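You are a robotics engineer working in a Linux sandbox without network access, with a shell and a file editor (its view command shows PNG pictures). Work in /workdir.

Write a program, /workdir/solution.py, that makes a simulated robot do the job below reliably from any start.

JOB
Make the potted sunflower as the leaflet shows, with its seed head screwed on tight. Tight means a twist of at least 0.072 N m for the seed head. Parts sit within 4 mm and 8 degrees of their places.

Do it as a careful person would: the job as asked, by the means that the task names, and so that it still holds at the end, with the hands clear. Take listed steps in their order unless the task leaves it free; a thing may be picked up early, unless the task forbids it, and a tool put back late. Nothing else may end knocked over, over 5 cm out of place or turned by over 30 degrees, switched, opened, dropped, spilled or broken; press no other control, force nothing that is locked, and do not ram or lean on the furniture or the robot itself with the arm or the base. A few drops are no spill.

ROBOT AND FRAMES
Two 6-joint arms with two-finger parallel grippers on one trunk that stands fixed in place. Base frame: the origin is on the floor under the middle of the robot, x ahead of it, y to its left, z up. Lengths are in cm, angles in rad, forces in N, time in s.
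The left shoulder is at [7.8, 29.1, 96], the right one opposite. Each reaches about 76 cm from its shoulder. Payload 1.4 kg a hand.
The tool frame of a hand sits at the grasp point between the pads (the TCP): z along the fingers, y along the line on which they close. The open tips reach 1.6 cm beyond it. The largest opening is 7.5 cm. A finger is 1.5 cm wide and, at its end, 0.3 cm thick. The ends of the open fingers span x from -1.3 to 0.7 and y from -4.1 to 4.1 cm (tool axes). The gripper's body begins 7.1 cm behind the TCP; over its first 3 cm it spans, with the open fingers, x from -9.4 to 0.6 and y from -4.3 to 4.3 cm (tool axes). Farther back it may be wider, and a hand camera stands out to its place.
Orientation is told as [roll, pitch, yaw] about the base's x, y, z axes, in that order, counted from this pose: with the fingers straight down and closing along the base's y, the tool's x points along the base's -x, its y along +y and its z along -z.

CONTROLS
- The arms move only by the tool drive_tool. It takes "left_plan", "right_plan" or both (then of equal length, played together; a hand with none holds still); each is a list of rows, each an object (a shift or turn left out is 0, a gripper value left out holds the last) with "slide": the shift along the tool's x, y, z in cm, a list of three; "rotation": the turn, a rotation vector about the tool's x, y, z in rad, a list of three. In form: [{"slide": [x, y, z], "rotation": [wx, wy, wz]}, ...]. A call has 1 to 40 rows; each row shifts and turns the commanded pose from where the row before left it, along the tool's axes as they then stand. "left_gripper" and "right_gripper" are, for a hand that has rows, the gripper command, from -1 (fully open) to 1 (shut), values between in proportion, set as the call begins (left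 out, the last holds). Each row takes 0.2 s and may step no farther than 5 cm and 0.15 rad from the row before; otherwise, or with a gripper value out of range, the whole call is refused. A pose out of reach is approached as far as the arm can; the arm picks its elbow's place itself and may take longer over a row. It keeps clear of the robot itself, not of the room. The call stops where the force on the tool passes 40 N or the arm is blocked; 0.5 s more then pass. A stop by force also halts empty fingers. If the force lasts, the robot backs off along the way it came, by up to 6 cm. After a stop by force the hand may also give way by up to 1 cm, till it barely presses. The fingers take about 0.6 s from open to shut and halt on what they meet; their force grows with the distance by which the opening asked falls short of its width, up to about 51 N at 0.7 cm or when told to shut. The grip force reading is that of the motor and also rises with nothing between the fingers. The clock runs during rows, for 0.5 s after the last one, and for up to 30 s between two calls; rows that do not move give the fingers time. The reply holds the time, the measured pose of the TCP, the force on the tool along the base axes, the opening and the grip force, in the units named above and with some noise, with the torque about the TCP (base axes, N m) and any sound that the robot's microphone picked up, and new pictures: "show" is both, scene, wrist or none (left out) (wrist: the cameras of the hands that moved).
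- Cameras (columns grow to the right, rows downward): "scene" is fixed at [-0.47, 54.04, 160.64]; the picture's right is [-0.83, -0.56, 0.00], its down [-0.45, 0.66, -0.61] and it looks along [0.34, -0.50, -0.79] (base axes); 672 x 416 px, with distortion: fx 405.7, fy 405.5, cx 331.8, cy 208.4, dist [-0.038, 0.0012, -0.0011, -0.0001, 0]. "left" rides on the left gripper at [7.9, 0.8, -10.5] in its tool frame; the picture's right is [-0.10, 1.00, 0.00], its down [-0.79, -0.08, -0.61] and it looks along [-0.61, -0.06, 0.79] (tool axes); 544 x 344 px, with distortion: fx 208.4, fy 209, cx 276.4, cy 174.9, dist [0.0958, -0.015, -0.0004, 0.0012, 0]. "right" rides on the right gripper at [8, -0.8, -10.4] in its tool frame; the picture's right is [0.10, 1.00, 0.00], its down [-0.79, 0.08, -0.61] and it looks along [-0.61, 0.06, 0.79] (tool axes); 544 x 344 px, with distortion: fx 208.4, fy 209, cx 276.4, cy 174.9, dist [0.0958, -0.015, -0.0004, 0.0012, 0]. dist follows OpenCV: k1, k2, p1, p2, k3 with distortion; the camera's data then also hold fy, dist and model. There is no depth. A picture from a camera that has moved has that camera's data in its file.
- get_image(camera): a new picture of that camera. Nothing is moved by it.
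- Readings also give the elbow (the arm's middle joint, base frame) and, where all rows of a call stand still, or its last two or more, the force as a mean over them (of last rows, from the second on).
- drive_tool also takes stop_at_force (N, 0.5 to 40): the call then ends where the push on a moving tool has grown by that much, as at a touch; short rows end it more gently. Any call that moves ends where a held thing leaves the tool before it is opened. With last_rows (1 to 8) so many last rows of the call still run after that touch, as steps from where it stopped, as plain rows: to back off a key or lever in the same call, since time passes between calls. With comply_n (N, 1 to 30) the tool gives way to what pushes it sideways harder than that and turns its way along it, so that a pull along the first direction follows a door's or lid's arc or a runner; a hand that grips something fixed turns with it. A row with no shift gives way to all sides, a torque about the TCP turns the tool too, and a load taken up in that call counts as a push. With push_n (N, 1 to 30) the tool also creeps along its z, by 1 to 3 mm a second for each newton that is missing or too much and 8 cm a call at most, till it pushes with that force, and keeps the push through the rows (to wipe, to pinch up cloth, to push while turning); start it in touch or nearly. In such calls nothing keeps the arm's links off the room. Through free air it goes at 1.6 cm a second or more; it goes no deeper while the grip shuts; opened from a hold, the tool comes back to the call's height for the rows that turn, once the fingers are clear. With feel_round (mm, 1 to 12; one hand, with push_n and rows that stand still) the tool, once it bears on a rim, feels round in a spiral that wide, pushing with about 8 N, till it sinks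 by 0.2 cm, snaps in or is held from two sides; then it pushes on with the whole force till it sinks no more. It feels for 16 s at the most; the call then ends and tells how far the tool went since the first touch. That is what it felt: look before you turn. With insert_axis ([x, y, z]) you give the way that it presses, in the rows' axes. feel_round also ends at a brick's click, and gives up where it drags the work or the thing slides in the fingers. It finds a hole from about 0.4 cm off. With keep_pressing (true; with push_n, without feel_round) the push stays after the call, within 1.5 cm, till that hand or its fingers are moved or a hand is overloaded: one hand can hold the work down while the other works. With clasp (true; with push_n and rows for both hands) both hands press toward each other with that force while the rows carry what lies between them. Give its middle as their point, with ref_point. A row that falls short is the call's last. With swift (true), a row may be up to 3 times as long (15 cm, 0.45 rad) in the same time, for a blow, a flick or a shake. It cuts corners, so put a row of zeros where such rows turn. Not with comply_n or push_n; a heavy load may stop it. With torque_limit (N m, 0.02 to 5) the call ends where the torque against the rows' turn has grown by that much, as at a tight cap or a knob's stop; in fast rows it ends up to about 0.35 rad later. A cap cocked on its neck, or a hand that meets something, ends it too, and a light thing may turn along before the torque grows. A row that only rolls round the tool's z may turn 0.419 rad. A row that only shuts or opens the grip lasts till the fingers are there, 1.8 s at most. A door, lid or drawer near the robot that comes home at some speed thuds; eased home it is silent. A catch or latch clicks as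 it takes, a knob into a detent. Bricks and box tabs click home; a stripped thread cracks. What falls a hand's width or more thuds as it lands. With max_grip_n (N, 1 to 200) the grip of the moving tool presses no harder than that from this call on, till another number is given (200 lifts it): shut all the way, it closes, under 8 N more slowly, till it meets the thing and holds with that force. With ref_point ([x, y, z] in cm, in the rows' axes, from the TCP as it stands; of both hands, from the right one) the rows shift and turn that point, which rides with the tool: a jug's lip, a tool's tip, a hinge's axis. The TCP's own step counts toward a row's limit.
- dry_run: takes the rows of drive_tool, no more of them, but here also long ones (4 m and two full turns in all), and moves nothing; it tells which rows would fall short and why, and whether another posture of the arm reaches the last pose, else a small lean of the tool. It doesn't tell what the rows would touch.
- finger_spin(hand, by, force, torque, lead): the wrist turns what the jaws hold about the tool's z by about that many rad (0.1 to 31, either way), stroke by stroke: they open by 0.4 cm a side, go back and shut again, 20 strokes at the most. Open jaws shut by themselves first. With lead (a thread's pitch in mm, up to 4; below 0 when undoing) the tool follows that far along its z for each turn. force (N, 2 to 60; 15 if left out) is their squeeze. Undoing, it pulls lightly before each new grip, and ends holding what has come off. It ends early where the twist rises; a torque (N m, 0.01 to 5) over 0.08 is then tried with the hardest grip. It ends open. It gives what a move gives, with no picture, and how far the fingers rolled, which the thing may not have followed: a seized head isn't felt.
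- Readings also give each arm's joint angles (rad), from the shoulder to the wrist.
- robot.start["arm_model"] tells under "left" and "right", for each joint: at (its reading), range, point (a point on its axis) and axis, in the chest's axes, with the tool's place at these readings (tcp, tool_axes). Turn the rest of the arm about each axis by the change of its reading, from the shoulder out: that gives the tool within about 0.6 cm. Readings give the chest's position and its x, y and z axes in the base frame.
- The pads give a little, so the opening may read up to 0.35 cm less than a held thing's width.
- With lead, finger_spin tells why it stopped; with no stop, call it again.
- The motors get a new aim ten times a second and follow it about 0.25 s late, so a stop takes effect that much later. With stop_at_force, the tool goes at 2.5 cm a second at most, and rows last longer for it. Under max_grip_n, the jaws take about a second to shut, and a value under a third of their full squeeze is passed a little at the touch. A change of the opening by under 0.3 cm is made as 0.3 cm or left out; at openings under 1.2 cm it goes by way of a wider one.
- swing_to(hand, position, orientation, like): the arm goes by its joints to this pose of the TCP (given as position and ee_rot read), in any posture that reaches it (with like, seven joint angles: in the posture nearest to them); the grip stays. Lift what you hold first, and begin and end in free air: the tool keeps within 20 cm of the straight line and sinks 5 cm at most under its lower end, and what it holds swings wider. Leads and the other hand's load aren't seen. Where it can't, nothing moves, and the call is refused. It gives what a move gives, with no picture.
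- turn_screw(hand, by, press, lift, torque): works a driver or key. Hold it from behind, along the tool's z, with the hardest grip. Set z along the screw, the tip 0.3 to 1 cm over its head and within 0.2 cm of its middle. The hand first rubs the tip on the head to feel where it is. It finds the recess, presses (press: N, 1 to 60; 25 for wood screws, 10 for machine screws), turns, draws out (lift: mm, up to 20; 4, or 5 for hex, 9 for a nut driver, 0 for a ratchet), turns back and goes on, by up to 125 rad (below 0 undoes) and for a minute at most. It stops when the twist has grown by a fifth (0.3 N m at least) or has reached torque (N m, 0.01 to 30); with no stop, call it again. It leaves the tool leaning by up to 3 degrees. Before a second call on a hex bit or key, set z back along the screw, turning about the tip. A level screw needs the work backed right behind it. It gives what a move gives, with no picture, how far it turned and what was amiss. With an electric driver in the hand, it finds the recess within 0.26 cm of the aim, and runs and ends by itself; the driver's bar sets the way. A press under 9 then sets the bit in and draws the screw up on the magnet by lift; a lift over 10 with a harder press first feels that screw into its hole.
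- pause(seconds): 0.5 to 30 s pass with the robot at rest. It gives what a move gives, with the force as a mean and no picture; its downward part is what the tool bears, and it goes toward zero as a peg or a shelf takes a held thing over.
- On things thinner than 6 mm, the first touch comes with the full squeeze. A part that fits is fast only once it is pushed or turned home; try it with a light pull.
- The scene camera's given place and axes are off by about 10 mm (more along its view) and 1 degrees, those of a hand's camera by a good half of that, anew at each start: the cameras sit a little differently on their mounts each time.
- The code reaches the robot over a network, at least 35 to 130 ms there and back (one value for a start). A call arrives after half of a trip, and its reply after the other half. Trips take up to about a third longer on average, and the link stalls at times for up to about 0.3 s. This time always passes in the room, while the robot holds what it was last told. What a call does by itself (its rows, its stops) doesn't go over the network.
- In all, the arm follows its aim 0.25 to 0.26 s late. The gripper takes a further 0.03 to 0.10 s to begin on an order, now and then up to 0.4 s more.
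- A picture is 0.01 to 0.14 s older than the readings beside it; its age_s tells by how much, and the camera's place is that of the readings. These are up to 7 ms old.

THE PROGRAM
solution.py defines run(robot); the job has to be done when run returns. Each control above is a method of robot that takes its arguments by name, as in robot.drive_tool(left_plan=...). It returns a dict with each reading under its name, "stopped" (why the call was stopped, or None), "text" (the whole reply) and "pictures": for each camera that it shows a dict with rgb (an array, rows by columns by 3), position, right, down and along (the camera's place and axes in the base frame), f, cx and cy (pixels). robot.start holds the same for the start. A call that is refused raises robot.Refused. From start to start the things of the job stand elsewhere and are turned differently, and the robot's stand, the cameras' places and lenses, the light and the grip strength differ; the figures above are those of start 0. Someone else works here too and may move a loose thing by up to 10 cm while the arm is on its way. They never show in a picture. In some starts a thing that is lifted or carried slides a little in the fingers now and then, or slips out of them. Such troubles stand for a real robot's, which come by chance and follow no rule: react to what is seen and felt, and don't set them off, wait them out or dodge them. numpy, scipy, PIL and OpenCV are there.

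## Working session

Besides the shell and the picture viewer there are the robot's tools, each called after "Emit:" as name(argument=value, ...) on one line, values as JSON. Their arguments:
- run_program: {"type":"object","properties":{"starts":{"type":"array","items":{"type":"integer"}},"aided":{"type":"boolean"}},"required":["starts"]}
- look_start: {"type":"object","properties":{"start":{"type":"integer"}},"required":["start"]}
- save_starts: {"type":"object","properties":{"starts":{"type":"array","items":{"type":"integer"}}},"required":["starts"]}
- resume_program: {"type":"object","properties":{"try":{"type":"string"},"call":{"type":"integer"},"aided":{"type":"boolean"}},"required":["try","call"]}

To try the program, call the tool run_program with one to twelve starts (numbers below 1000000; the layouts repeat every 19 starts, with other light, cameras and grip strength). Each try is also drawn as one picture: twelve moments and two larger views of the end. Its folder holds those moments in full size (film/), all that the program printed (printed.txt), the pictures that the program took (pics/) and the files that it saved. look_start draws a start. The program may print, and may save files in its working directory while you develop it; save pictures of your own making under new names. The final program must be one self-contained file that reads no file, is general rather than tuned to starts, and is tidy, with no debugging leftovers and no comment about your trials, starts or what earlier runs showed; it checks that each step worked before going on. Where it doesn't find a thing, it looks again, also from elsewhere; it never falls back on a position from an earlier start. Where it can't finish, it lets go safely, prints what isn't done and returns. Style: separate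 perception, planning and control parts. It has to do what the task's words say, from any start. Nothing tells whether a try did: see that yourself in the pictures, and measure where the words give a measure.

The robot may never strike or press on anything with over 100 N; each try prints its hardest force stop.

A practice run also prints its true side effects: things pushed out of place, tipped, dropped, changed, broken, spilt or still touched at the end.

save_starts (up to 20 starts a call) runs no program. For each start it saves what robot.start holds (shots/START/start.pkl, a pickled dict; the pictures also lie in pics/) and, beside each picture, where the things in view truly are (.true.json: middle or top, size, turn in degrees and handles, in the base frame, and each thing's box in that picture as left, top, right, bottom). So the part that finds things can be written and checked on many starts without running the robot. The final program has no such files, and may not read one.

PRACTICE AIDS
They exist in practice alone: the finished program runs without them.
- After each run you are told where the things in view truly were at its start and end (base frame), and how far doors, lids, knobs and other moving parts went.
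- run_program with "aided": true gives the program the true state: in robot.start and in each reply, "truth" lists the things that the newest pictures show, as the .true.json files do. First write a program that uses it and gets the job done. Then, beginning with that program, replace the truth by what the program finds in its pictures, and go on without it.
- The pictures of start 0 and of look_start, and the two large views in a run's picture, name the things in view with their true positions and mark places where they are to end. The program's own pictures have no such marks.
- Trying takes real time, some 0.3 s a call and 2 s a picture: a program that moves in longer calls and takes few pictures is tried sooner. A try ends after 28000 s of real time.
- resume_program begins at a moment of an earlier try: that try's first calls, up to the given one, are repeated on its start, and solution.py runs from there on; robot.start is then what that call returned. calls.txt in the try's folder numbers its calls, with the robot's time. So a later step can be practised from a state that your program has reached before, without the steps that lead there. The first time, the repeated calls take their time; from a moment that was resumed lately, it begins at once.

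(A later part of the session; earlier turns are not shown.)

```bash
cd /workdir; sed -n 1,470p solution.py
```

```text
"""Builds the potted sunflower: stem, leaf pair, calyx, large ring, small ring, seed head.

Lengths are in cm and angles in rad, in the robot's base frame.  The file's parts are geometry,
shapes, perception (pictures to poses), control (moving the arms), planning (poses that are in
reach and clear of things) and the job itself.
"""
from dataclasses import dataclass
from functools import partial
from itertools import product

import cv2
import numpy as np
from scipy.linalg import block_diag
from scipy.spatial.distance import cdist
from scipy.spatial.transform import Rotation


class Trouble(Exception):
    """A step of the job went wrong."""


MISHAPS = (Trouble, ValueError, cv2.error)  # the last two come from fits and plans that have nothing to go on


# =============================================================================== geometry

UP = np.array([0.0, 0.0, 1.0])
FINGERS_DOWN = np.diag([-1.0, 1.0, -1.0])


def length(v):
    return np.linalg.norm(v, axis=-1)


def unit(v):
    v = np.asarray(v, float)
    return v / np.maximum(length(v), 1e-12)[..., None]


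def wrap(angle, period=2 * np.pi):
    return (angle + period / 2) % period - period / 2


def level(heading):
    """The horizontal unit vector(s) with this heading."""
    return np.stack([np.cos(heading), np.sin(heading), np.zeros_like(heading)], axis=-1)


def heading_of(v):
    return np.arctan2(v[..., 1], v[..., 0])


def yaw_of(pose):
    return heading_of(pose[..., :3, 0])


def angle_between(a, b):
    return np.arctan2(length(np.cross(a, b)), np.sum(np.multiply(a, b), axis=-1))


def turn(vector):
    return Rotation.from_rotvec(vector).as_matrix()


def turn_vector(matrix):
    return Rotation.from_matrix(matrix.reshape(-1, 3, 3)).as_rotvec().reshape(matrix.shape[:-1])


def turn_onto(a, b):
    """The smallest rotation that takes direction a to direction b."""
    return turn(unit(np.cross(a, b)) * angle_between(a, b))


def frame(rotation=np.eye(3), origin=(0.0, 0.0, 0.0)):
    """A 4 x 4 pose from its axes and origin."""
    pose = np.eye(4)
    pose[:3, :3], pose[:3, 3] = rotation, origin
    return pose


def inverse(pose):
    return np.linalg.inv(pose)


def apply(pose, points):
    return np.asarray(points) @ np.swapaxes(pose[..., :3, :3], -1, -2) + (
        pose[..., None, :3, 3] if pose.ndim > 2 else pose[:3, 3])


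def shifted(pose, shift):
    return frame(origin=shift) @ pose


def turned_about(pose, point, rotation):
    return frame(rotation, point - rotation @ point) @ pose


def upright(point, yaw=0.0):
    return frame(turn(UP * yaw), point)


def hand_frame(point, heading, pitch, roll=0.0):
    """A tool pose whose fingers are lifted from straight down by pitch, toward heading."""
    return frame(turn(UP * heading) @ turn([0, -pitch, 0]) @ FINGERS_DOWN @ turn(UP * roll), point)


def between(a, b, step=1.0, angle_step=0.06):
    """Poses along the straight way from a to b, without a and with b."""
    swing = turn_vector(b[:3, :3] @ a[:3, :3].T)
    shift = b[:3, 3] - a[:3, 3]
    count = max(1, int(np.ceil(max(length(shift) / step, length(swing) / angle_step))))
    return np.array([frame(turn(swing * s) @ a[:3, :3], a[:3, 3] + shift * s)
                     for s in np.arange(1, count + 1) / count])


class Chain:
    """The six turning joints of one arm, as the robot's arm model gives them."""

    JOINTS = [0, 1, 3, 4, 5, 6]

    def __init__(self, start, name):
        model = start["arm_model"][name]
        chest = frame(np.transpose(start["chest axes"]), start["chest position"])
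        self.rest = np.array(model["at"])[self.JOINTS]
        self.low, self.high = np.array(model["range"])[self.JOINTS].T
        self.points = apply(chest, np.array(model["point"])[self.JOINTS])
        self.axes = unit(np.array(model["axis"])[self.JOINTS] @ chest[:3, :3].T)
        self.cross = np.cross(np.eye(3), self.axes[:, None, :])
        tool = chest @ frame(np.transpose(model["tool_axes"]), model["tcp"])
        self.tool = frame(turn(turn_vector(tool[:3, :3])), tool[:3, 3])

    def links(self, q):
        """Tool poses and the joints' points and axes for joint angles of shape (..., 6)."""
        q = np.asarray(q, float)
        pose = np.broadcast_to(np.eye(4), q.shape[:-1] + (4, 4))
        points, axes = [], []
        for j, (point, axis, cross) in enumerate(zip(self.points, self.axes, self.cross)):
            points.append(pose[..., :3, :3] @ point + pose[..., :3, 3])
            axes.append(pose[..., :3, :3] @ axis)
            angle = (q[..., j] - self.rest[j])[..., None, None]
            rotation = np.eye(3) + np.sin(angle) * cross + (1 - np.cos(angle)) * (cross @ cross)
            joint = np.zeros(pose.shape)
            joint[..., :3, :3], joint[..., :3, 3], joint[..., 3, 3] = rotation, point - rotation @ point, 1
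            pose = pose @ joint
        return pose @ self.tool, np.stack(points, -2), np.stack(axes, -2)

    def forward(self, q):
        return self.links(q)[0]

    def linearised(self, q, goal):
        """The tool's miss of goal (shift, turn) and its Jacobian."""
        pose, points, axes = self.links(q)
        tip = pose[..., :3, 3]
        swing = turn_vector(goal[..., :3, :3] @ np.swapaxes(pose[..., :3, :3], -1, -2))
        jacobian = np.concatenate([np.cross(axes, tip[..., None, :] - points), axes], -1)
        return np.concatenate([goal[..., :3, 3] - tip, swing], -1), np.swapaxes(jacobian, -1, -2)

    @staticmethod
    def upper_ends(q, high):
        """The wrist bends less far down when it is also bent well to a side."""
        return high - 0.9 * np.maximum(np.abs(q[..., 4:5] - np.pi / 2) - 0.4, 0) * np.eye(6)[3]

    def solve(self, goal, seed, low, high):
        """Joint angles within low and high for poses of shape (..., 4, 4), and which arrive."""
        scale = np.array([1, 1, 1, 20, 20, 20.0])
        q = np.broadcast_to(seed, goal.shape[:-2] + (6,))
        for _ in range(40):
            miss, jacobian = self.linearised(q, goal)
            miss, jacobian = miss * scale, jacobian * scale[:, None]
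            if np.all(length(miss) < 0.002):
                break
            pull = np.sum(jacobian * miss[..., None], -2)
            free = np.where(pull > 0, q < self.upper_ends(q, high), q > low)
            jacobian = jacobian * free[..., None, :]
            step = np.linalg.solve(np.swapaxes(jacobian, -1, -2) @ jacobian + 0.3 * np.eye(6),
                                   (pull * free)[..., None])[..., 0]
            q = q + step / np.maximum(1, np.abs(step).max(-1, keepdims=True) / 0.3)
            q = np.clip(q, low, self.upper_ends(q, high))
        return q, length(miss) < 0.05


# ================================================================================= shapes
# A shape is a list of convex pieces, each given by its corner points.


def box(xs, ys, zs):
    return np.array([[x, y, z] for x in xs for y in ys for z in zs], float)


def lathed(*profile, sides=36):
    """A round piece about z from (radius, height) pairs."""
    circle = level(np.linspace(0, 2 * np.pi, sides, endpoint=False))
    return np.vstack([radius * circle + height * UP for radius, height in profile])


def petals(count, strand, *stations):
    """A ring of petals bent from a round strand; stations are (radius, half width, height)."""
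    ball = strand * lathed((0.0, -1), (0.7, -0.7), (1, 0), (0.7, 0.7), (0.0, 1), sides=8)
    ribs = [np.vstack([ball + [radius, side * width, height] for side in (-1, 1)])
            for radius, width, height in stations]
    middle = len(ribs) // 2
    halves = [np.vstack(ribs[:middle + 1]), np.vstack(ribs[middle:])]
    return [half @ turn(UP * 2 * np.pi * k / count) for k in range(count) for half in halves]


def fingers(opening):
    """Both fingers in the tool frame, from cross-sections (z, back x, front x, inner y, outer y)."""
    sections = ((1.6, 0.6, -0.69, 0.0, 0.27), (-0.8, 0.7, -2.8, 0.07, 0.59),
                (-3.6, 0.7, -5.0, 0.17, 1.66), (-5.6, 0.7, -9.0, 0.23, 2.6))
    ribs = [np.array([[back, inner, z], [back, outer, z], [front, inner, z], [front, inner + 0.25, z]])
            for z, back, front, inner, outer in sections]
    return [(np.vstack(pair) + [0, opening / 2, 0]) * [1, side, 1]
            for side in (1, -1) for pair in zip(ribs, ribs[1:])]


PALM = box((0.9, -9.4), (-7.0, 7.0), (-5.0, -7.0))
HAND_BODY = [box((0.6, -9.4), (-4.3, 4.3), (-6.0, -10.0)), box((-1.0, -8.0), (-3.5, 3.5), (-10.0, -25.0)),
             box((6.5, 9.5), (-2.0, 2.0), (-10.0, -13.0))]


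# ============================================================================= perception

# hue (degrees), saturation and brightness ranges after white balance
COLOURS = {
    "terracotta": ((4, 23), (0.27, 0.8), (0.14, 2)),
    "brown": ((0, 27), (0.17, 0.5), (0.02, 0.58)),
    "orange": ((18, 31.5), (0.63, 2), (0.15, 2)),
    "wood": ((28.5, 41), (0.3, 0.6), (0.2, 2)),
    "yellow": ((36, 52), (0.6, 2), (0.15, 2)),
    "green": ((105, 170), (0.3, 2), (0.08, 2)),
    "dark": ((-90, 400), (-1, 0.22), (-1, 0.52)),
}


def camera_frame(picture):
    axes = np.transpose([picture["right"], picture["down"], picture["along"]])
    return frame(turn(turn_vector(axes)), picture["position"])


class View:
    """A hand camera's picture with its lens and the joint readings it was taken at."""

    def __init__(self, picture, arm):
        self.arm, self.q, self.opening = arm, arm.q.copy(), arm.opening
        self.focal = np.array([picture["f"], picture.get("fy", picture["f"])])
        self.centre = np.array([picture["cx"], picture["cy"]])
        self.distortion = np.array(picture.get("dist", np.zeros(5)), float)
        rgb = np.asarray(picture["rgb"], np.float32) / 255
        top = rgb.max(-1)
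        grey = rgb[(top - rgb.min(-1) < 0.2 * top) & (top > 0.1) & (top < 0.95)].mean(0)
        self.rgb = cv2.GaussianBlur(rgb * (grey[1] / grey), (0, 0), 0.6)
        self.hidden = np.zeros(top.shape, np.uint8)
        self.shares = {}

    @property
    def camera(self):
        return self.arm.camera_at(self.q)

    def share(self, colour):
        """How well each pixel has this colour, from 0 to 1."""
        if colour not in self.shares:
            hsv = cv2.cvtColor(cv2.GaussianBlur(self.rgb, (0, 0), 0.6), cv2.COLOR_RGB2HSV)
            hsv[..., 0] = (hsv[..., 0] + 30) % 360 - 30
            low, high = np.float32(COLOURS[colour]).T
            inside = np.minimum(hsv - low, high - hsv) / np.float32([3, 0.08, 0.06])
            share = np.clip(inside.min(-1) + 0.5, 0, 1)
            if colour == "brown":  # the seed head's grooves are part of it
                share = cv2.morphologyEx(share, cv2.MORPH_CLOSE, cv2.getStructuringElement(cv2.MORPH_ELLIPSE, (7, 7)))
            self.shares[colour] = share
        return self.shares[colour]

    def pixels(self, points):
        """Where points in the camera's frame show."""
        flat = points[..., :2] / np.maximum(points[..., 2:], 0.2)
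        k1, k2, p1, p2, k3 = self.distortion
        x, y = np.moveaxis(np.clip(flat, -2, 2), -1, 0)
        rr = np.minimum(x * x + y * y, 3.0)
        skew = np.stack([2 * p1 * x * y + p2 * (rr + 2 * x * x), p1 * (rr + 2 * y * y) + 2 * p2 * x * y], -1)
        return (flat * (1 + rr * (k1 + rr * (k2 + rr * k3)))[..., None] + skew) * self.focal + self.centre

    def prominence(self, point):
        """How large a thing at this point would show; 0 where it is hidden or out of the picture."""
        local = apply(inverse(self.camera), point + 2 * np.vstack([np.eye(3), -np.eye(3)]))
        shows = (self.sample(self.hidden, self.pixels(local), 255) < 128) & (local[:, 2] > 1)
        return np.mean(shows / length(local))

    @staticmethod
    def sample(image, pixels, outside=0.0):
        spots = np.float32(pixels).reshape(len(pixels), -1, 2)
        values = cv2.remap(image, spots, None, cv2.INTER_LINEAR, borderValue=(outside,) * 3)
        return values.reshape(pixels.shape[:-1] + image.shape[2:])

    def rims(self, placement, pieces, spacing=2.5):
        """For each convex piece: points round its outline, their pixels and outward normals."""
        rims = []
        for piece in pieces:
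            local = apply(placement, piece)
            if local[:, 2].min() < 0.5:
                continue
            flat = local[:, :2] / local[:, 2:] * self.focal
            order = cv2.convexHull(np.float32(flat), returnPoints=False)[:, 0]
            order = np.r_[order, order[0]]
            sides = np.diff(flat[order], axis=0)
            along = np.r_[0, np.cumsum(length(sides))]
            at = np.linspace(0, along[-1], int(np.clip(along[-1] / spacing, 8, 250)) + 1)
            at = (at[1:] + at[:-1]) / 2
            points = np.transpose([np.interp(at, along, axis) for axis in piece[order].T])
            normals = unit(sides[np.searchsorted(along, at) - 1]) @ [[0, -1], [1, 0]]
            rims.append((points, self.pixels(apply(placement, points)), normals))
        return rims

    def cover(self, placement, rims):
        """For each pixel, one over the distance of the nearest piece that covers it; else 0."""
        image = np.zeros(self.hidden.shape, np.float32)
        nearness = [1 / length(apply(placement, points.mean(0))) for points, _, _ in rims]
        for k in np.argsort(nearness):
            cv2.fillPoly(image, [np.int32(np.clip(rims[k][1], -9999, 9999) * 8)], nearness[k], shift=3)
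        return image

    def hide(self, placement, pieces):
        cover = cv2.dilate(self.cover(placement, self.rims(placement, pieces)), np.ones((5, 5), np.uint8))
        self.hidden = self.hidden | np.uint8(255 * (cover > 0))

    def outline(self, placement, pieces):
        """Points, pixels and normals along the pieces' joint outline, and what the pieces cover."""
        rims = self.rims(placement, pieces)
        cover = self.cover(placement, rims)
        if not rims:
            return np.zeros((0, 3)), np.zeros((0, 2)), np.zeros((0, 2)), cover
        points, pixels, normals = map(np.vstack, zip(*rims))
        covered = self.sample(np.sign(cover), pixels + 2.5 * normals, 1.0)
        free = (covered < 0.25) & (self.sample(self.hidden, pixels, 255) < 64)
        return points[free], pixels[free], normals[free], cover

    def edges(self, pixels, normals, reach, colour, kind):
        """How far along each normal the best edge of this kind lies, and how clear it is."""
        steps = np.arange(-reach - 2.5, reach + 2.6, 0.5)
        spots = pixels[:, None] + steps[:, None] * normals[:, None]
        rgb, share = self.sample(self.rgb, spots), self.sample(self.share(colour), spots)
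        blocked = self.sample(self.hidden, spots, 255) > 128
        change, within, beyond = rgb[:, 3:-7] - rgb[:, 7:-3], share[:, :-10], share[:, 10:]
        if (colour, kind) == ("brown", "outline"):  # the seed head is dark on dark, and its rim is greyish
            within = np.maximum(within, self.sample(self.share(colour), spots[:, :-10] - 3 * normals[:, None]))
            change *= np.sqrt(np.maximum(0.35 / (rgb[:, 5:-5].max(-1, keepdims=True) + 0.02), 1))
        strength, match = {
            "outline": (length(change), within * (1 - beyond)),
            "lighter": (np.maximum(change.sum(-1), 0) / 1.7, within),
            "darker": (np.maximum(-change.sum(-1), 0) / 1.7, np.maximum(within, beyond)),
            "any": (length(change), 1 - within),
        }[kind]
        steps, match = steps[5:-5], match * ~(blocked[:, :-10] | blocked[:, 10:])
        before, middle, after = strength[:, :-2], strength[:, 1:-1], strength[:, 2:]
        score = np.minimum(middle, 0.15) * match[:, 1:-1] * ((middle >= before) & (middle > after))
        best = np.arange(len(pixels)), np.argmax(score / (1 + (steps[1:-1] / reach) ** 2), axis=1)
        bend = np.maximum(2 * middle[best] - before[best] - after[best], 1e-6)
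        offsets = steps[1:-1][best[1]] + np.clip(0.25 * (after[best] - before[best]) / bend, -0.3, 0.3)
        return offsets, np.clip(score[best] / 0.04 - 0.3, 0, 1)


@dataclass
class Contour:
    """An edge to look for: the joint outline of convex pieces."""
    pieces: list
    colour: str
    kind: str = "outline"
    worth: float = 12.0  # as how many independent half-pixel readings it counts; under 10 it is a minor edge


def match_edges(sightings, placed, reach):
    """For each contour of each thing: the points that nothing hides, and the edges found near them."""
    outlines = [[view.outline(placement, contour.pieces) for contour in contours]
                for (view, contours), placement in zip(sightings, placed)]
    for index, ((view, contours), placement) in enumerate(zip(sightings, placed)):
        others = [outlines[k][0][3] for k, (same, _) in enumerate(sightings) if same is view and k != index]
        screen = cv2.dilate(np.max(others, 0), np.ones((3, 3), np.uint8)) if others else 0 * outlines[index][0][3]
        for contour, (points, pixels, normals, _) in zip(contours, outlines[index]):
            if len(points):
                local = apply(placement, points)
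                free = view.sample(screen, pixels) * (length(local) + 0.3) < 1
                offsets, clear = view.edges(pixels, normals, reach, contour.colour, contour.kind)
                slopes = np.sum((view.pixels(local[:, None] + 1e-4 * np.eye(3)) - pixels[:, None])
                                * normals[:, None], -1) / 1e-4
                yield index, contour, points[free], slopes[free], offsets[free], clear[free]


def fit_contours(sightings, placements, covariance, reaches, start=0.0):
    """Finds the x that lays contours on the pictures' edges, with a prior about zero.

    sightings are (view, contours) pairs, whose first contour is the thing's solid body, and
    placements(x) gives each thing's pose in its camera.  Gives x, its covariance and, for each
    sighting, how well each visible point of its major contours lies on an edge.
    """
    x, prior = start + np.zeros(len(covariance)), np.linalg.inv(covariance)
    for reach in reaches:
        placed = placements(x)
        changes = np.array([placements(x + 1e-5 * step) - placed for step in np.eye(len(x))]) / 1e-5
        rows = [np.zeros((0, len(x) + 4))]
        for index, contour, points, slopes, offsets, clear in match_edges(sightings, placed, reach):
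            moves = changes[:, index, :3] @ np.c_[points, np.ones(len(points))].T
            weight = 4 * clear * contour.worth / max(len(clear), 2 * contour.worth)
            owner = np.full(len(clear), index if contour.worth >= 10 else -1)
            rows.append(np.c_[offsets, weight, clear, owner, np.sum(moves * slopes.T, 1).T])
        rows = np.vstack(rows)
        (offsets, weight, clear, owner), slopes, step = rows[:, :4].T, rows[:, 4:], np.zeros(len(x))
        for _ in range(2):
            weighted = slopes.T * weight / (1 + ((slopes @ step - offsets) / max(0.7, reach / 3)) ** 2)
            covariance = np.linalg.inv(weighted @ slopes + prior)
            step = covariance @ (weighted @ offsets - prior @ x)
        x = x + step
    matched = clear * (np.abs(slopes @ step - offsets) < 1.3)
    return x, covariance, [matched[owner == index] for index in range(len(sightings))]


TABLE = 75.0
BOARD_HALVES, BOARD_THICKNESS = np.array([13.44, 9.44]), 0.8
POT_RADIUS, POT_HEIGHT, SOIL_HEIGHT = 5.72, 8.8, 8.4
STEM_FLANGE, STEM_SHOULDER, STEM_LENGTH = 8.5, 14.5, 19.6
# shares of a thing's outline that must match: to find it, to follow it, and to follow it from close by
SURE, LIKELY, FAINT = 0.55, 0.4, 0.3
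FEW_POINTS = 25  # an outline of fewer points tells little


@dataclass(eq=False)
class Kind:
    """What a thing looks like, in its own frame: z up from the middle of its underside."""
    name: str
    contours: list
    repeats: int          # how often its look repeats round z; 0 if it is round
    levels: tuple         # heights over the table at which its colour is looked for
    radius: float = 0.0   # of the hub
    height: float = 0.0   # of the hub
    grip: float = 0.0     # height at which the fingertips belong

    @property
    def pieces(self):
        return self.contours[0].pieces


def hub_part(name, colour, radius, height, bore, grip, count, strand, *stations):
    body = [lathed((radius, 0), (radius, height))] + petals(count, strand, *stations)
    contours = [Contour(body, colour), Contour([lathed((radius, height))], colour, "lighter", 8),
                Contour([lathed((bore, height))], colour, "darker", 4)]
    return Kind(name, contours, count, (1.4,), radius, height, grip)


BOARD = Kind("board", [Contour([box(*np.outer(BOARD_HALVES, (-1, 1)), (0, BOARD_THICKNESS))], "wood", worth=20)],
             2, (BOARD_THICKNESS,))
POT = Kind("pot", [Contour([lathed((4.27, 0), (5.3, 6.7)), lathed((5.62, 6.7), (POT_RADIUS, POT_HEIGHT))],
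                           "terracotta")], 0, (3, 6))
STEM = Kind("stem", [Contour([lathed((0.785, 3), (0.785, STEM_FLANGE)),
                              lathed((0.86, STEM_FLANGE - 0.15), (0.86, STEM_FLANGE)),
                              lathed((0.545, STEM_FLANGE), (0.545, STEM_SHOULDER))], "green"),
                     Contour([lathed((0.26, STEM_SHOULDER), (0.26, STEM_LENGTH))], "green", "any", 4),
                     Contour([box((-0.56, 0.56), (-0.56, 0.56), (0, 2.9))], "green", worth=8)],
            0, (5, 7, 9, 11, 13), 0.545, STEM_SHOULDER, 10.2)
POT_HOLE = Kind("hole", [Contour([box((-0.8, 0.8), (-0.8, 0.8), (SOIL_HEIGHT,))], "brown", "darker", 10),
                         POT.contours[0]], 4, ())
BARE_STEM = Kind("bare stem", [Contour(STEM.pieces + [lathed((0.7, 0), (0.7, 3))], "green")], 0, ())
FALLEN = frame(turn([0, np.pi / 2, 0]), [-7.2, 0.0, 0.8])  # a stem that lies along x
FALLEN_STEM = Kind("fallen stem", [Contour([apply(FALLEN, piece) for piece in BARE_STEM.pieces], "green")], 1, (1.2,))
LEAVES = hub_part("leaf pair", "green", 1.08, 1.83, 0.62, 0.75, 2, 0.22, (1.3, 0.3, 0.3), (2.3, 1.25, 0.33),
                  (3.8, 1.45, 0.6), (5.6, 1.0, 1.22), (7.05, 0, 2.0))
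CALYX = hub_part("calyx", "green", 1.21, 1.2, 0.34, 0.6, 6, 0.25, (1.3, 0.14, 0.25), (1.7, 0.31, 0.3),
                 (2.15, 0.34, 0.36), (2.6, 0.26, 0.47), (2.92, 0, 0.6))
LARGE_RING = hub_part("large petal ring", "yellow", 1.32, 1.5, 0.34, 0.86, 12, 0.27, (1.5, 0.2, 0.25),
                      (2.8, 0.5, 0.3), (3.9, 0.6, 0.6), (5.0, 0.48, 0.97), (5.98, 0, 1.42))
SMALL_RING = hub_part("small petal ring", "orange", 1.31, 1.5, 0.33, 0.86, 10, 0.25, (1.5, 0.11, 0.25),
                      (2.2, 0.44, 0.4), (3.05, 0.54, 0.68), (3.84, 0.37, 1.08), (4.33, 0, 1.42))
SEED_HEAD = Kind("seed head", [Contour([lathed((1.87, 0), (2.02, 0.3), (2.02, 0.95), (1.75, 1.5),
                                               (1.0, 1.8), (0.3, 1.9))], "brown")], 0, (1.4,), 2.0, 1.2, 0.3)
```

```bash
cd /workdir; sed -n 471,900p solution.py
```

```text
def stands(kind, pose):
    """Whether this is the stem on its foot, which is met from the side; all else is met from above."""
    return kind is STEM and pose[2, 2] > 0.8


def nudged(pose, x):
    """Poses shifted by x[:3] and turned by x[3:] about their own origins, along the base axes."""
    moved = pose.copy()
    moved[..., :3, :3] = turn(x[..., 3:]) @ pose[..., :3, :3]
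    moved[..., :3, 3] += x[..., :3]
    return moved


def doubt(shift, lift, tilt, yaw):
    """The covariance of a pose from its standard errors."""
    return np.diag(np.square([shift, shift, lift, tilt, tilt, yaw]))


def lever(offset):
    """How a small shift and turn at one point show at another that is fixed to it at this offset."""
    return np.block([[np.eye(3), np.cross(np.eye(3), offset).T], [np.zeros((3, 3)), np.eye(3)]])


@dataclass
class Sighting:
    """Where a thing was seen, how surely, and for each picture how well its outline's points matched."""
    pose: np.ndarray
    covariance: np.ndarray
    outlines: list = ()

    @property
    def support(self):
        points = np.concatenate(self.outlines)
        return points.sum() / max(len(points), FEW_POINTS)

    @property
    def point(self):
        return self.pose[:3, 3]

    @property
    def axis(self):
        return self.pose[:3, 2]

    @property
    def tilt(self):
        return angle_between(self.axis, UP)


def measure_together(things, cameras, reaches, riders=()):
    """Fits the poses of things and cameras to pictures.

    things is {kind: rough Sighting} and cameras {view: covariance of its pose}.  riders are pairs
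    of a thing and the thing or view that carries it, carriers first; its covariance is then about its carrier.
    Gives the new Sightings and {view: its camera's pose}.
    """
    keys, count = [*things, *cameras], len(things)
    starts = [thing.pose for thing in things.values()] + [view.camera for view in cameras]
    links = np.eye(6 * len(keys)).reshape(len(keys), 6, -1)
    for rider, carrier in [map(keys.index, pair) for pair in riders]:
        links[rider] += lever((starts[rider] - starts[carrier])[:3, 3]) @ links[carrier]
    links = np.vstack(links)
    prior = links @ block_diag(*[thing.covariance for thing in things.values()], *cameras.values()) @ links.T

    def poses_for(x):
        return nudged(np.array(starts), x.reshape(-1, 6))

    def placements(x):
        poses = poses_for(x)
        return (inverse(poses[count:])[:, None] @ poses[:count]).reshape(-1, 4, 4)

    x, covariance, matched = fit_contours([(view, kind.contours) for view in cameras for kind in things],
                                          placements, prior, reaches)
    poses, found = poses_for(x), {}
    for k, kind in enumerate(things):
        part = slice(6 * k, 6 * k + 6)
        found[kind] = Sighting(poses[k], covariance[part, part], matched[k::count])
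    return found, dict(zip(cameras, poses[count:]))


def measure(kind, views, guess, covariance, reaches=(8, 5, 3, 2)):
    """Fits one thing's pose to pictures, of which the first is taken as it reads."""
    kind = BARE_STEM if kind is STEM and not stands(kind, guess) else kind
    cameras = {view: doubt(0.15, 0.1, 0.003, 0.003) * (1e-4 if view is views[0] else 1) for view in views}
    return measure_together({kind: Sighting(guess, covariance)}, cameras, reaches)[0][kind]


def candidates(kind, views, count, cell=0.3):
    """The likeliest upright poses of a thing, from a map of its colour over the table."""
    xs, ys = np.arange(10, 78, cell), np.arange(-62, 62, cell)
    evidence = 0
    for height in kind.levels:
        points = np.stack(np.meshgrid(xs, ys, TABLE + height), -1)[:, :, 0]
        votes, weights = 0, 1e-6
        for view in views:
            local = apply(inverse(view.camera), points)
            pixels = view.pixels(local)
            weight = (view.sample(view.hidden, pixels, 255) < 128) * (local[..., 2] > 3) / length(local) ** 3
            votes = votes + weight * view.sample(view.share(kind.contours[0].colour), pixels)
            weights = weights + weight
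        evidence = evidence + np.float32(votes / weights) / len(kind.levels)
    half = int((max(length(piece[:, :2]).max() for piece in kind.pieces) + 2) / cell)
    yaws = np.arange(0, 2 * np.pi / kind.repeats, 0.11) if kind.repeats else [0.0]
    scores = []
    for yaw in yaws:
        inside = np.zeros((2 * half + 1,) * 2, np.uint8)
        for piece in kind.pieces:
            corners = np.int32(np.round(apply(upright(0.0, yaw), piece)[:, :2] / cell + half))
            cv2.fillConvexPoly(inside, cv2.convexHull(corners), 1)
        gap = cv2.distanceTransform(1 - inside, cv2.DIST_L2, 3) * cell
        border = (gap > 0.3) & (gap < 2)
        scores.append(cv2.filter2D(evidence, -1, np.float32(inside / inside.sum() - border / border.sum())))
    scores, poses = np.array(scores), []
    while len(poses) < count and scores.max() > 0.12:
        best, row, column = np.unravel_index(np.argmax(scores), scores.shape)
        poses.append(upright([xs[column], ys[row], TABLE], yaws[best]))
        for yaw, score in zip(yaws, scores):  # a fallen stem may lie across the leaves, which have its colour
            if kind is not FALLEN_STEM or abs(wrap(yaw - yaws[best], np.pi)) < 0.3:
                cv2.circle(score, (int(column), int(row)), half + 3, 0.0, -1)
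    return poses


def search(kind, views, possible):
    """Looks for a loose thing wherever possible(kind, point) holds; gives its best Sighting, or None."""
    standing, lying = doubt(1, 0.15, 0.01, 0.01), doubt(1, 0.5, 0.2, 0.1)
    on_board = upright(BOARD_THICKNESS * UP)
    over_edge = [frame(turn(0.3 * level(heading)), 0.5 * UP) for heading in np.arange(4) * np.pi / 2]
    looks = {POT: [(POT, [np.eye(4)], standing, SURE)],
             STEM: [(STEM, [on_board], standing, SURE),
                    (FALLEN_STEM, [upright(0.4 * UP, yaw) @ FALLEN for yaw in (0, np.pi)], lying, 0.7)]}
    found = []
    for look, postures, covariance, least in looks.get(kind, [(kind, [on_board, np.eye(4), *over_edge], lying, 0.62)]):
        count = 10 if look is FALLEN_STEM else 4
        for pose in [pose for pose in candidates(look, views, 2 * count) if possible(kind, pose[:3, 3])][:count]:
            near = sorted(views, key=lambda view: -view.prominence(pose[:3, 3] + UP * np.mean(look.levels)))[:4]
            for posture in postures:
                guess = pose @ posture if kind is STEM else shifted(posture @ upright(0.0, yaw_of(pose)), pose[:3, 3])
                sighting = measure(kind, near, guess, covariance, (12, 8, 5, 3, 2))
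                if sighting.support > least:
                    found.append(sighting)
                if not 0.15 < sighting.support < 0.78:
                    break
    return max(found, key=lambda sighting: sighting.support, default=None)


def calibrate_fingers(arm, views):
    """Finds where the camera really sits from the outline of the fingers in its pictures; tells if that is sure."""
    given = inverse(arm.given_mount)
    shifts = np.stack(np.meshgrid(*[np.arange(-2.4, 2.5, 0.2)] * 3), -1).reshape(-1, 3)
    score = 0
    for view in views:
        view.hidden[:] = 0
        view.hide(given, [PALM])
        points, _, normals, _ = view.outline(given, fingers(view.opening))
        pixels, margin = view.pixels(apply(given, points[::3]) + shifts[:, None]), 3 * normals[::3]
        dark = view.share("dark")
        score = score + np.mean(view.sample(dark, pixels - margin) * (1 - view.sample(dark, pixels + margin)), 1)
    guess = shifted(given, shifts[np.argmax(score)])
    for view in views:
        view.hidden[:] = 0
        view.hide(guess, [PALM])
    sightings = [(view, [Contour(fingers(view.opening), "dark")]) for view in views]
    x, _, matched = fit_contours(sightings, lambda x: np.array([nudged(guess, x)] * len(views)),
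                                 doubt(0.5, 0.5, 0.008, 0.008), (5, 3, 2, 2))
    arm.grip = nudged(guess, x)
    set_errors(arm, ARM_ERRORS[0])
    for view in views:
        view.hidden[:] = 0
        view.hide(arm.grip, fingers(view.opening) + [PALM])
    return max(points.mean() for points, view in zip(matched, views) if view.opening > 3) > LIKELY


# what an arm's joint offsets, camera mount and stand are off by: the usual values and their spread
ARM_ERRORS = np.array([[0, 0.008, 0.006, 0, 0, 0, 0.15, 0, -0.35, 0, -0.007, 0, 0.1, 0, -0.2, 0, -0.022],
                       [0.006, 0.009, 0.006, 0.045, 0.03, 0.05, 0.12, 0.05, 0.12, 0.003, 0.006, 0.003,
                        0.2, 0.1, 0.06, 0.0015, 0.006]])


def set_errors(arm, errors):
    """The readings hide part of the wrist's offset by a shift of the whole arm."""
    shift = errors[12:15] + [22 * errors[3], 8 * errors[4] - 3 * errors[5], 0]
    arm.errors, arm.offsets, arm.mount = errors, errors[:6], nudged(inverse(arm.grip), errors[6:12])
    arm.stand = shifted(turned_about(np.eye(4), arm.base, turn([*errors[15:], 0])), shift)


def calibrate_arms(arms, views):
    """Finds the arms' errors that make all pictures agree on the two boards and the pot.

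    Gives the boards' poses, or None if they and the pot were not clearly seen.
    """
    poses = candidates(BOARD, views, 2) + candidates(POT, views, 1)
    if len(poses) < 3:
        return None
    kinds, (usual, spread) = (BOARD, BOARD, POT), ARM_ERRORS
    joints = [np.array([view.q for view in views if view.arm is arm]) for arm in arms]
    views = [view for arm in arms for view in views if view.arm is arm]

    def unpack(x):
        for arm, part in zip(arms, x[9:].reshape(2, -1)):
            set_errors(arm, usual + part)
        return np.array([nudged(pose, np.r_[dx, dy, 0, 0, 0, yaw])
                         for pose, (dx, dy, yaw) in zip(poses, x[:9].reshape(3, 3))])

    def placements(x):
        things = unpack(x)
        cameras = np.vstack([arm.camera_at(q) for arm, q in zip(arms, joints)])
        return (inverse(cameras)[:, None] @ things).reshape(-1, 4, 4)

    start = np.r_[np.zeros(9), np.concatenate([arm.errors - usual for arm in arms])]
    x, _, matched = fit_contours([(view, kind.contours) for view in views for kind in kinds], placements,
                                 np.diag(np.square([4, 4, 0.15] * 3 + [*spread] * 2)),
                                 (30, 22, 15, 10, 6, 4, 3, 2), start)
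    things = unpack(x)
    return things[:2] if min(np.concatenate(matched[k::3]).mean() for k in range(3)) > 0.45 else None


# ================================================================================ control

FULL_OPENING = 7.5
DEAD_BAND = np.array([0.008, 0.018, 0.015, 0.012, 0.01, 0.01])    # friction lag of each joint
PLAY = np.array([0.0025, 0.0, 0.0, 0.0, 0.001, 0.001])             # half the slack of each gear
SAG = np.array([0.0, 0.005, 0.0, 0.018, 0.018, 0.0]) / 30          # bend for each cm of lever
JOINT_MARGIN = np.array([0.05, 0.05, 0.25, 0.045, 0.05, 0.05])
BASE, SHOULDER, ELBOW, WRIST = 0, 1, 2, [3, 4]


class Slipped(Trouble):
    """What a hand held has left its fingers."""


class Arm:
    """One arm: its readings, its calibration and the aim that its motors were last given."""

    def __init__(self, start, name):
        self.name = name
        self.side = 1 if name == "left" else -1
        self.chain = Chain(start, name)
        self.base = self.chain.points[0]
        self.way = np.zeros(6)           # the way each joint was last driven
        self.read(start)
        self.aim = self.q.copy()
        self.bias = np.zeros(6)          # aim minus angle, friction aside
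        self.stand = np.eye(4)           # where the arm truly stands, from where it should
        self.offsets = np.zeros(6)       # true joint angles minus their readings
        self.given_mount = inverse(self.chain.forward(self.q)) @ camera_frame(start["pictures"][name])
        self.mount = self.given_mount    # the camera, from the end of the chain
        self.grip = inverse(self.mount)  # the point between the pads, from the camera
        self.drift = np.eye(4)           # what the other arm's pictures add to this one's place
        self.errors = None               # the calibration that these stem from
        self.held_width = None

    def read(self, reply):
        """Takes in a reply; the finely read tool pose sharpens the rounded joint angles."""
        q = np.array(reply[self.name + "_joint angles"])[Chain.JOINTS]
        axes = Rotation.from_euler("xyz", reply[self.name + "_ee_rot"]).as_matrix() @ FINGERS_DOWN
        miss, jacobian = self.chain.linearised(q, frame(axes, reply[self.name + "_position"]))
        weight = np.array([100, 100, 100, 2000, 2000, 2000.0])
        system = np.vstack([jacobian * weight[:, None], 1000 * np.eye(6)])
        self.q = q + np.linalg.lstsq(system, np.r_[miss * weight, np.zeros(6)], rcond=None)[0] - self.way * PLAY
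        self.opening = reply[self.name + "_grip_width"]
        self.force = np.array(reply.get(self.name + "_mean force", reply[self.name + "_ft_force"]))
        self.moment = np.array(reply[self.name + "_moment"])

    def unread_turn(self, q):
        """How far the joints stand beyond their readings: offsets, and the bend under the hand's weight."""
        tool, points, axes = self.chain.links(q)
        levers = (tool @ [-4, 0, -9, 1])[..., None, :3] - points
        return self.offsets + SAG * np.sum(np.cross(UP, levers) * axes, -1)

    def camera_at(self, q):
        return self.drift @ self.stand @ self.chain.forward(q + self.unread_turn(q)) @ self.mount

    def pivots_at(self, q):
        return apply(self.stand, self.chain.links(q + self.offsets)[1])

    def levers(self, point):
        """How fast each joint moves a point that the hand carries."""
        return np.cross(self.chain.links(self.q + self.offsets)[2], point - self.pivots_at(self.q))

    def pose_at(self, q):
        return self.camera_at(q) @ self.grip

    @property
    def pose(self):
        return self.pose_at(self.q)

    def heading_to(self, point):
        return heading_of(np.asarray(point) - self.base)

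    def solve(self, poses, seed=None):
        """Joint readings that put the fingers at these poses, and which poses are in reach."""
        goal = inverse(self.drift @ self.stand) @ poses @ inverse(self.mount @ self.grip)
        seed = self.q if seed is None else seed
        shift = self.unread_turn(seed)
        q, arrived = self.chain.solve(goal, seed + shift, self.chain.low + JOINT_MARGIN + shift,
                                      self.chain.high - JOINT_MARGIN + shift)
        return q - self.unread_turn(q - shift), arrived

    def joints_for(self, poses):
        q, arrived = self.solve(poses)
        if not np.all(arrived):
            raise Trouble(f"a pose is out of the {self.name} arm's reach")
        return q

    def aims_for(self, path):
        """Motor aims that lead each joint by its friction lag along a path of joint angles."""
        aims, at, aim = [], self.q.copy(), self.aim.copy()
        for q in path:
            moves = np.abs(q - at) > np.where(np.sign(q - at) == self.way, 0.001, 0.003)
            reverses = moves & (np.sign(q - at) != self.way)
            self.way = np.where(moves, np.sign(q - at), self.way)
            if not aims and reverses.any():
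                aims.append(np.where(reverses, at + 0.7 * self.way * DEAD_BAND + self.bias, aim))
            aim = np.where(moves, q + self.way * DEAD_BAND + self.bias, aim)
            at = np.where(moves, q, at)
            aims.append(aim)
        return aims

    def rows_for(self, aims):
        """drive_tool rows that take the motors' aim through these joint angles."""
        poses = self.chain.forward(np.array([self.aim, *aims]))
        return [{"slide": step[:3, 3].tolist(), "rotation": turn_vector(step[:3, :3]).tolist()}
                for step in inverse(poses[:-1]) @ poses[1:]]

    def within_row_limits(self, aims):
        """The same aims, with more put between those that lie too far apart for one row."""
        corners = np.array([self.aim, *aims])
        poses = self.chain.forward(corners)
        steps = inverse(poses[:-1]) @ poses[1:]
        size = np.maximum(length(steps[:, :3, 3]) / 4.6, length(turn_vector(steps[:, :3, :3])) / 0.14)
        return [a + (b - a) * k / (count + 1) for a, b, count in zip(corners, corners[1:], size.astype(int))
                for k in range(1, count + 2)]

    def learn_lag(self):
        """After a move through free air, what a joint falls short by is added to its next aim."""
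        seen = self.aim - self.q - self.way * DEAD_BAND
        if np.abs(seen).max() > 0.055:
            self.aim = self.q + self.way * DEAD_BAND + self.bias
        else:
            gain = np.where(np.abs(seen - self.bias) > 0.012, 0.9, 0.4) * np.abs(self.way)
            self.bias = np.clip(self.bias + gain * (seen - self.bias), -0.03, 0.03)

    def learn_creep(self, joints):
        """Joints that were left at ease keep that aim even if they have crept, so that they creep no farther."""
        if not self.bears:
            self.bias[joints] = np.clip(self.aim - self.q, -0.03, 0.03)[joints]

    @property
    def bears(self):
        """Whether the hand presses down on something."""
        return self.force[2] > 5

    @property
    def at_ease(self):
        """The aim at which friction holds every joint where it is."""
        return self.q + self.bias


class Body:
    """Sends the calls to the robot and keeps both arms up to date."""

    def __init__(self, robot):
        self.robot = robot
        self.left, self.right = Arm(robot.start, "left"), Arm(robot.start, "right")
        self.arms = (self.left, self.right)

    def other(self, arm):
        return self.right if arm is self.left else self.left

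    def play(self, aims, rest=1, **options):
        """Plays lists of motor aims together, one row an aim; tells whether all rows were run."""
        aims = {arm: arm.within_row_limits(some) for arm, some in aims.items()}
        count = max(map(len, aims.values())) + rest
        aims = {arm: some + [some[-1]] * (count - len(some)) for arm, some in aims.items()}
        for first in range(0, count, 40):
            plans = {arm.name + "_plan": arm.rows_for(some[first:first + 40]) for arm, some in aims.items()}
            try:
                reply = self.robot.drive_tool(**plans, **options)
            except self.robot.Refused as refusal:
                raise Trouble(f"a move was refused ({refusal})") from refusal
            for arm in self.arms:
                arm.read(reply)
            cut_short = reply["stopped"] or "out of reach" in reply["text"]
            for arm, some in aims.items():
                arm.aim = np.array(arm.q if cut_short else some[first:first + 40][-1])
            for arm in self.arms:
                if arm.held_width is not None and (arm.opening < arm.held_width - 0.4
                                                   or "left the tool" in reply["text"]):
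                    arm.held_width = None
                    raise Slipped(f"a part slipped out of the {arm.name} hand")
            if cut_short:
                return False
        return True

    def drive(self, paths, free=True, **options):
        """Follows paths of joint angles; a move through free air also teaches the joints' lag."""
        done = self.play({arm: arm.aims_for(path) for arm, path in paths.items()}, **options)
        for arm in paths:
            if done and free and not arm.bears:
                arm.learn_lag()
        return done

    def travel(self, routes, speed=3.0):
        """Moves by the joints through waypoints of joint angles, easing in and out."""
        paths = {}
        for arm, route in routes.items():
            corners = np.array([arm.q, *route])
            dense = np.vstack([np.linspace(a, b, 20, endpoint=False) for a, b in zip(corners, corners[1:])]
                              + [corners[-1]])
            steps = inverse(arm.chain.forward(dense[:-1])) @ arm.chain.forward(dense[1:])
            cost = np.maximum(length(steps[:, :3, 3]), 30 * length(turn_vector(steps[:, :3, :3])))
            along = np.r_[0, np.cumsum(cost + 1e-9)]
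            count = int(np.ceil(1.5 * along[-1] / speed)) + 1
            share = np.arange(1, count + 1) / count
            share -= 0.6 * np.sin(2 * np.pi * share) / (2 * np.pi)
            paths[arm] = np.transpose([np.interp(share * along[-1], along, joint) for joint in dense.T])
        return self.drive(paths)

    def slide(self, arm, goal, speed=1.0, **options):
        """Moves the fingers in a straight line to goal."""
        return self.drive({arm: arm.joints_for(between(arm.pose, goal, speed))}, **options)

    def trim(self, arm, point, shift, within, tries=8):
        """Moves a point that the hand carries by a small level shift.

        Only the two wrist joints move.  They stick and slip, so each try backs them off, the way
        that lifts the point, and lets them run up to the mark again.
        """
        carried, goal = apply(inverse(arm.pose), point), point + shift
```

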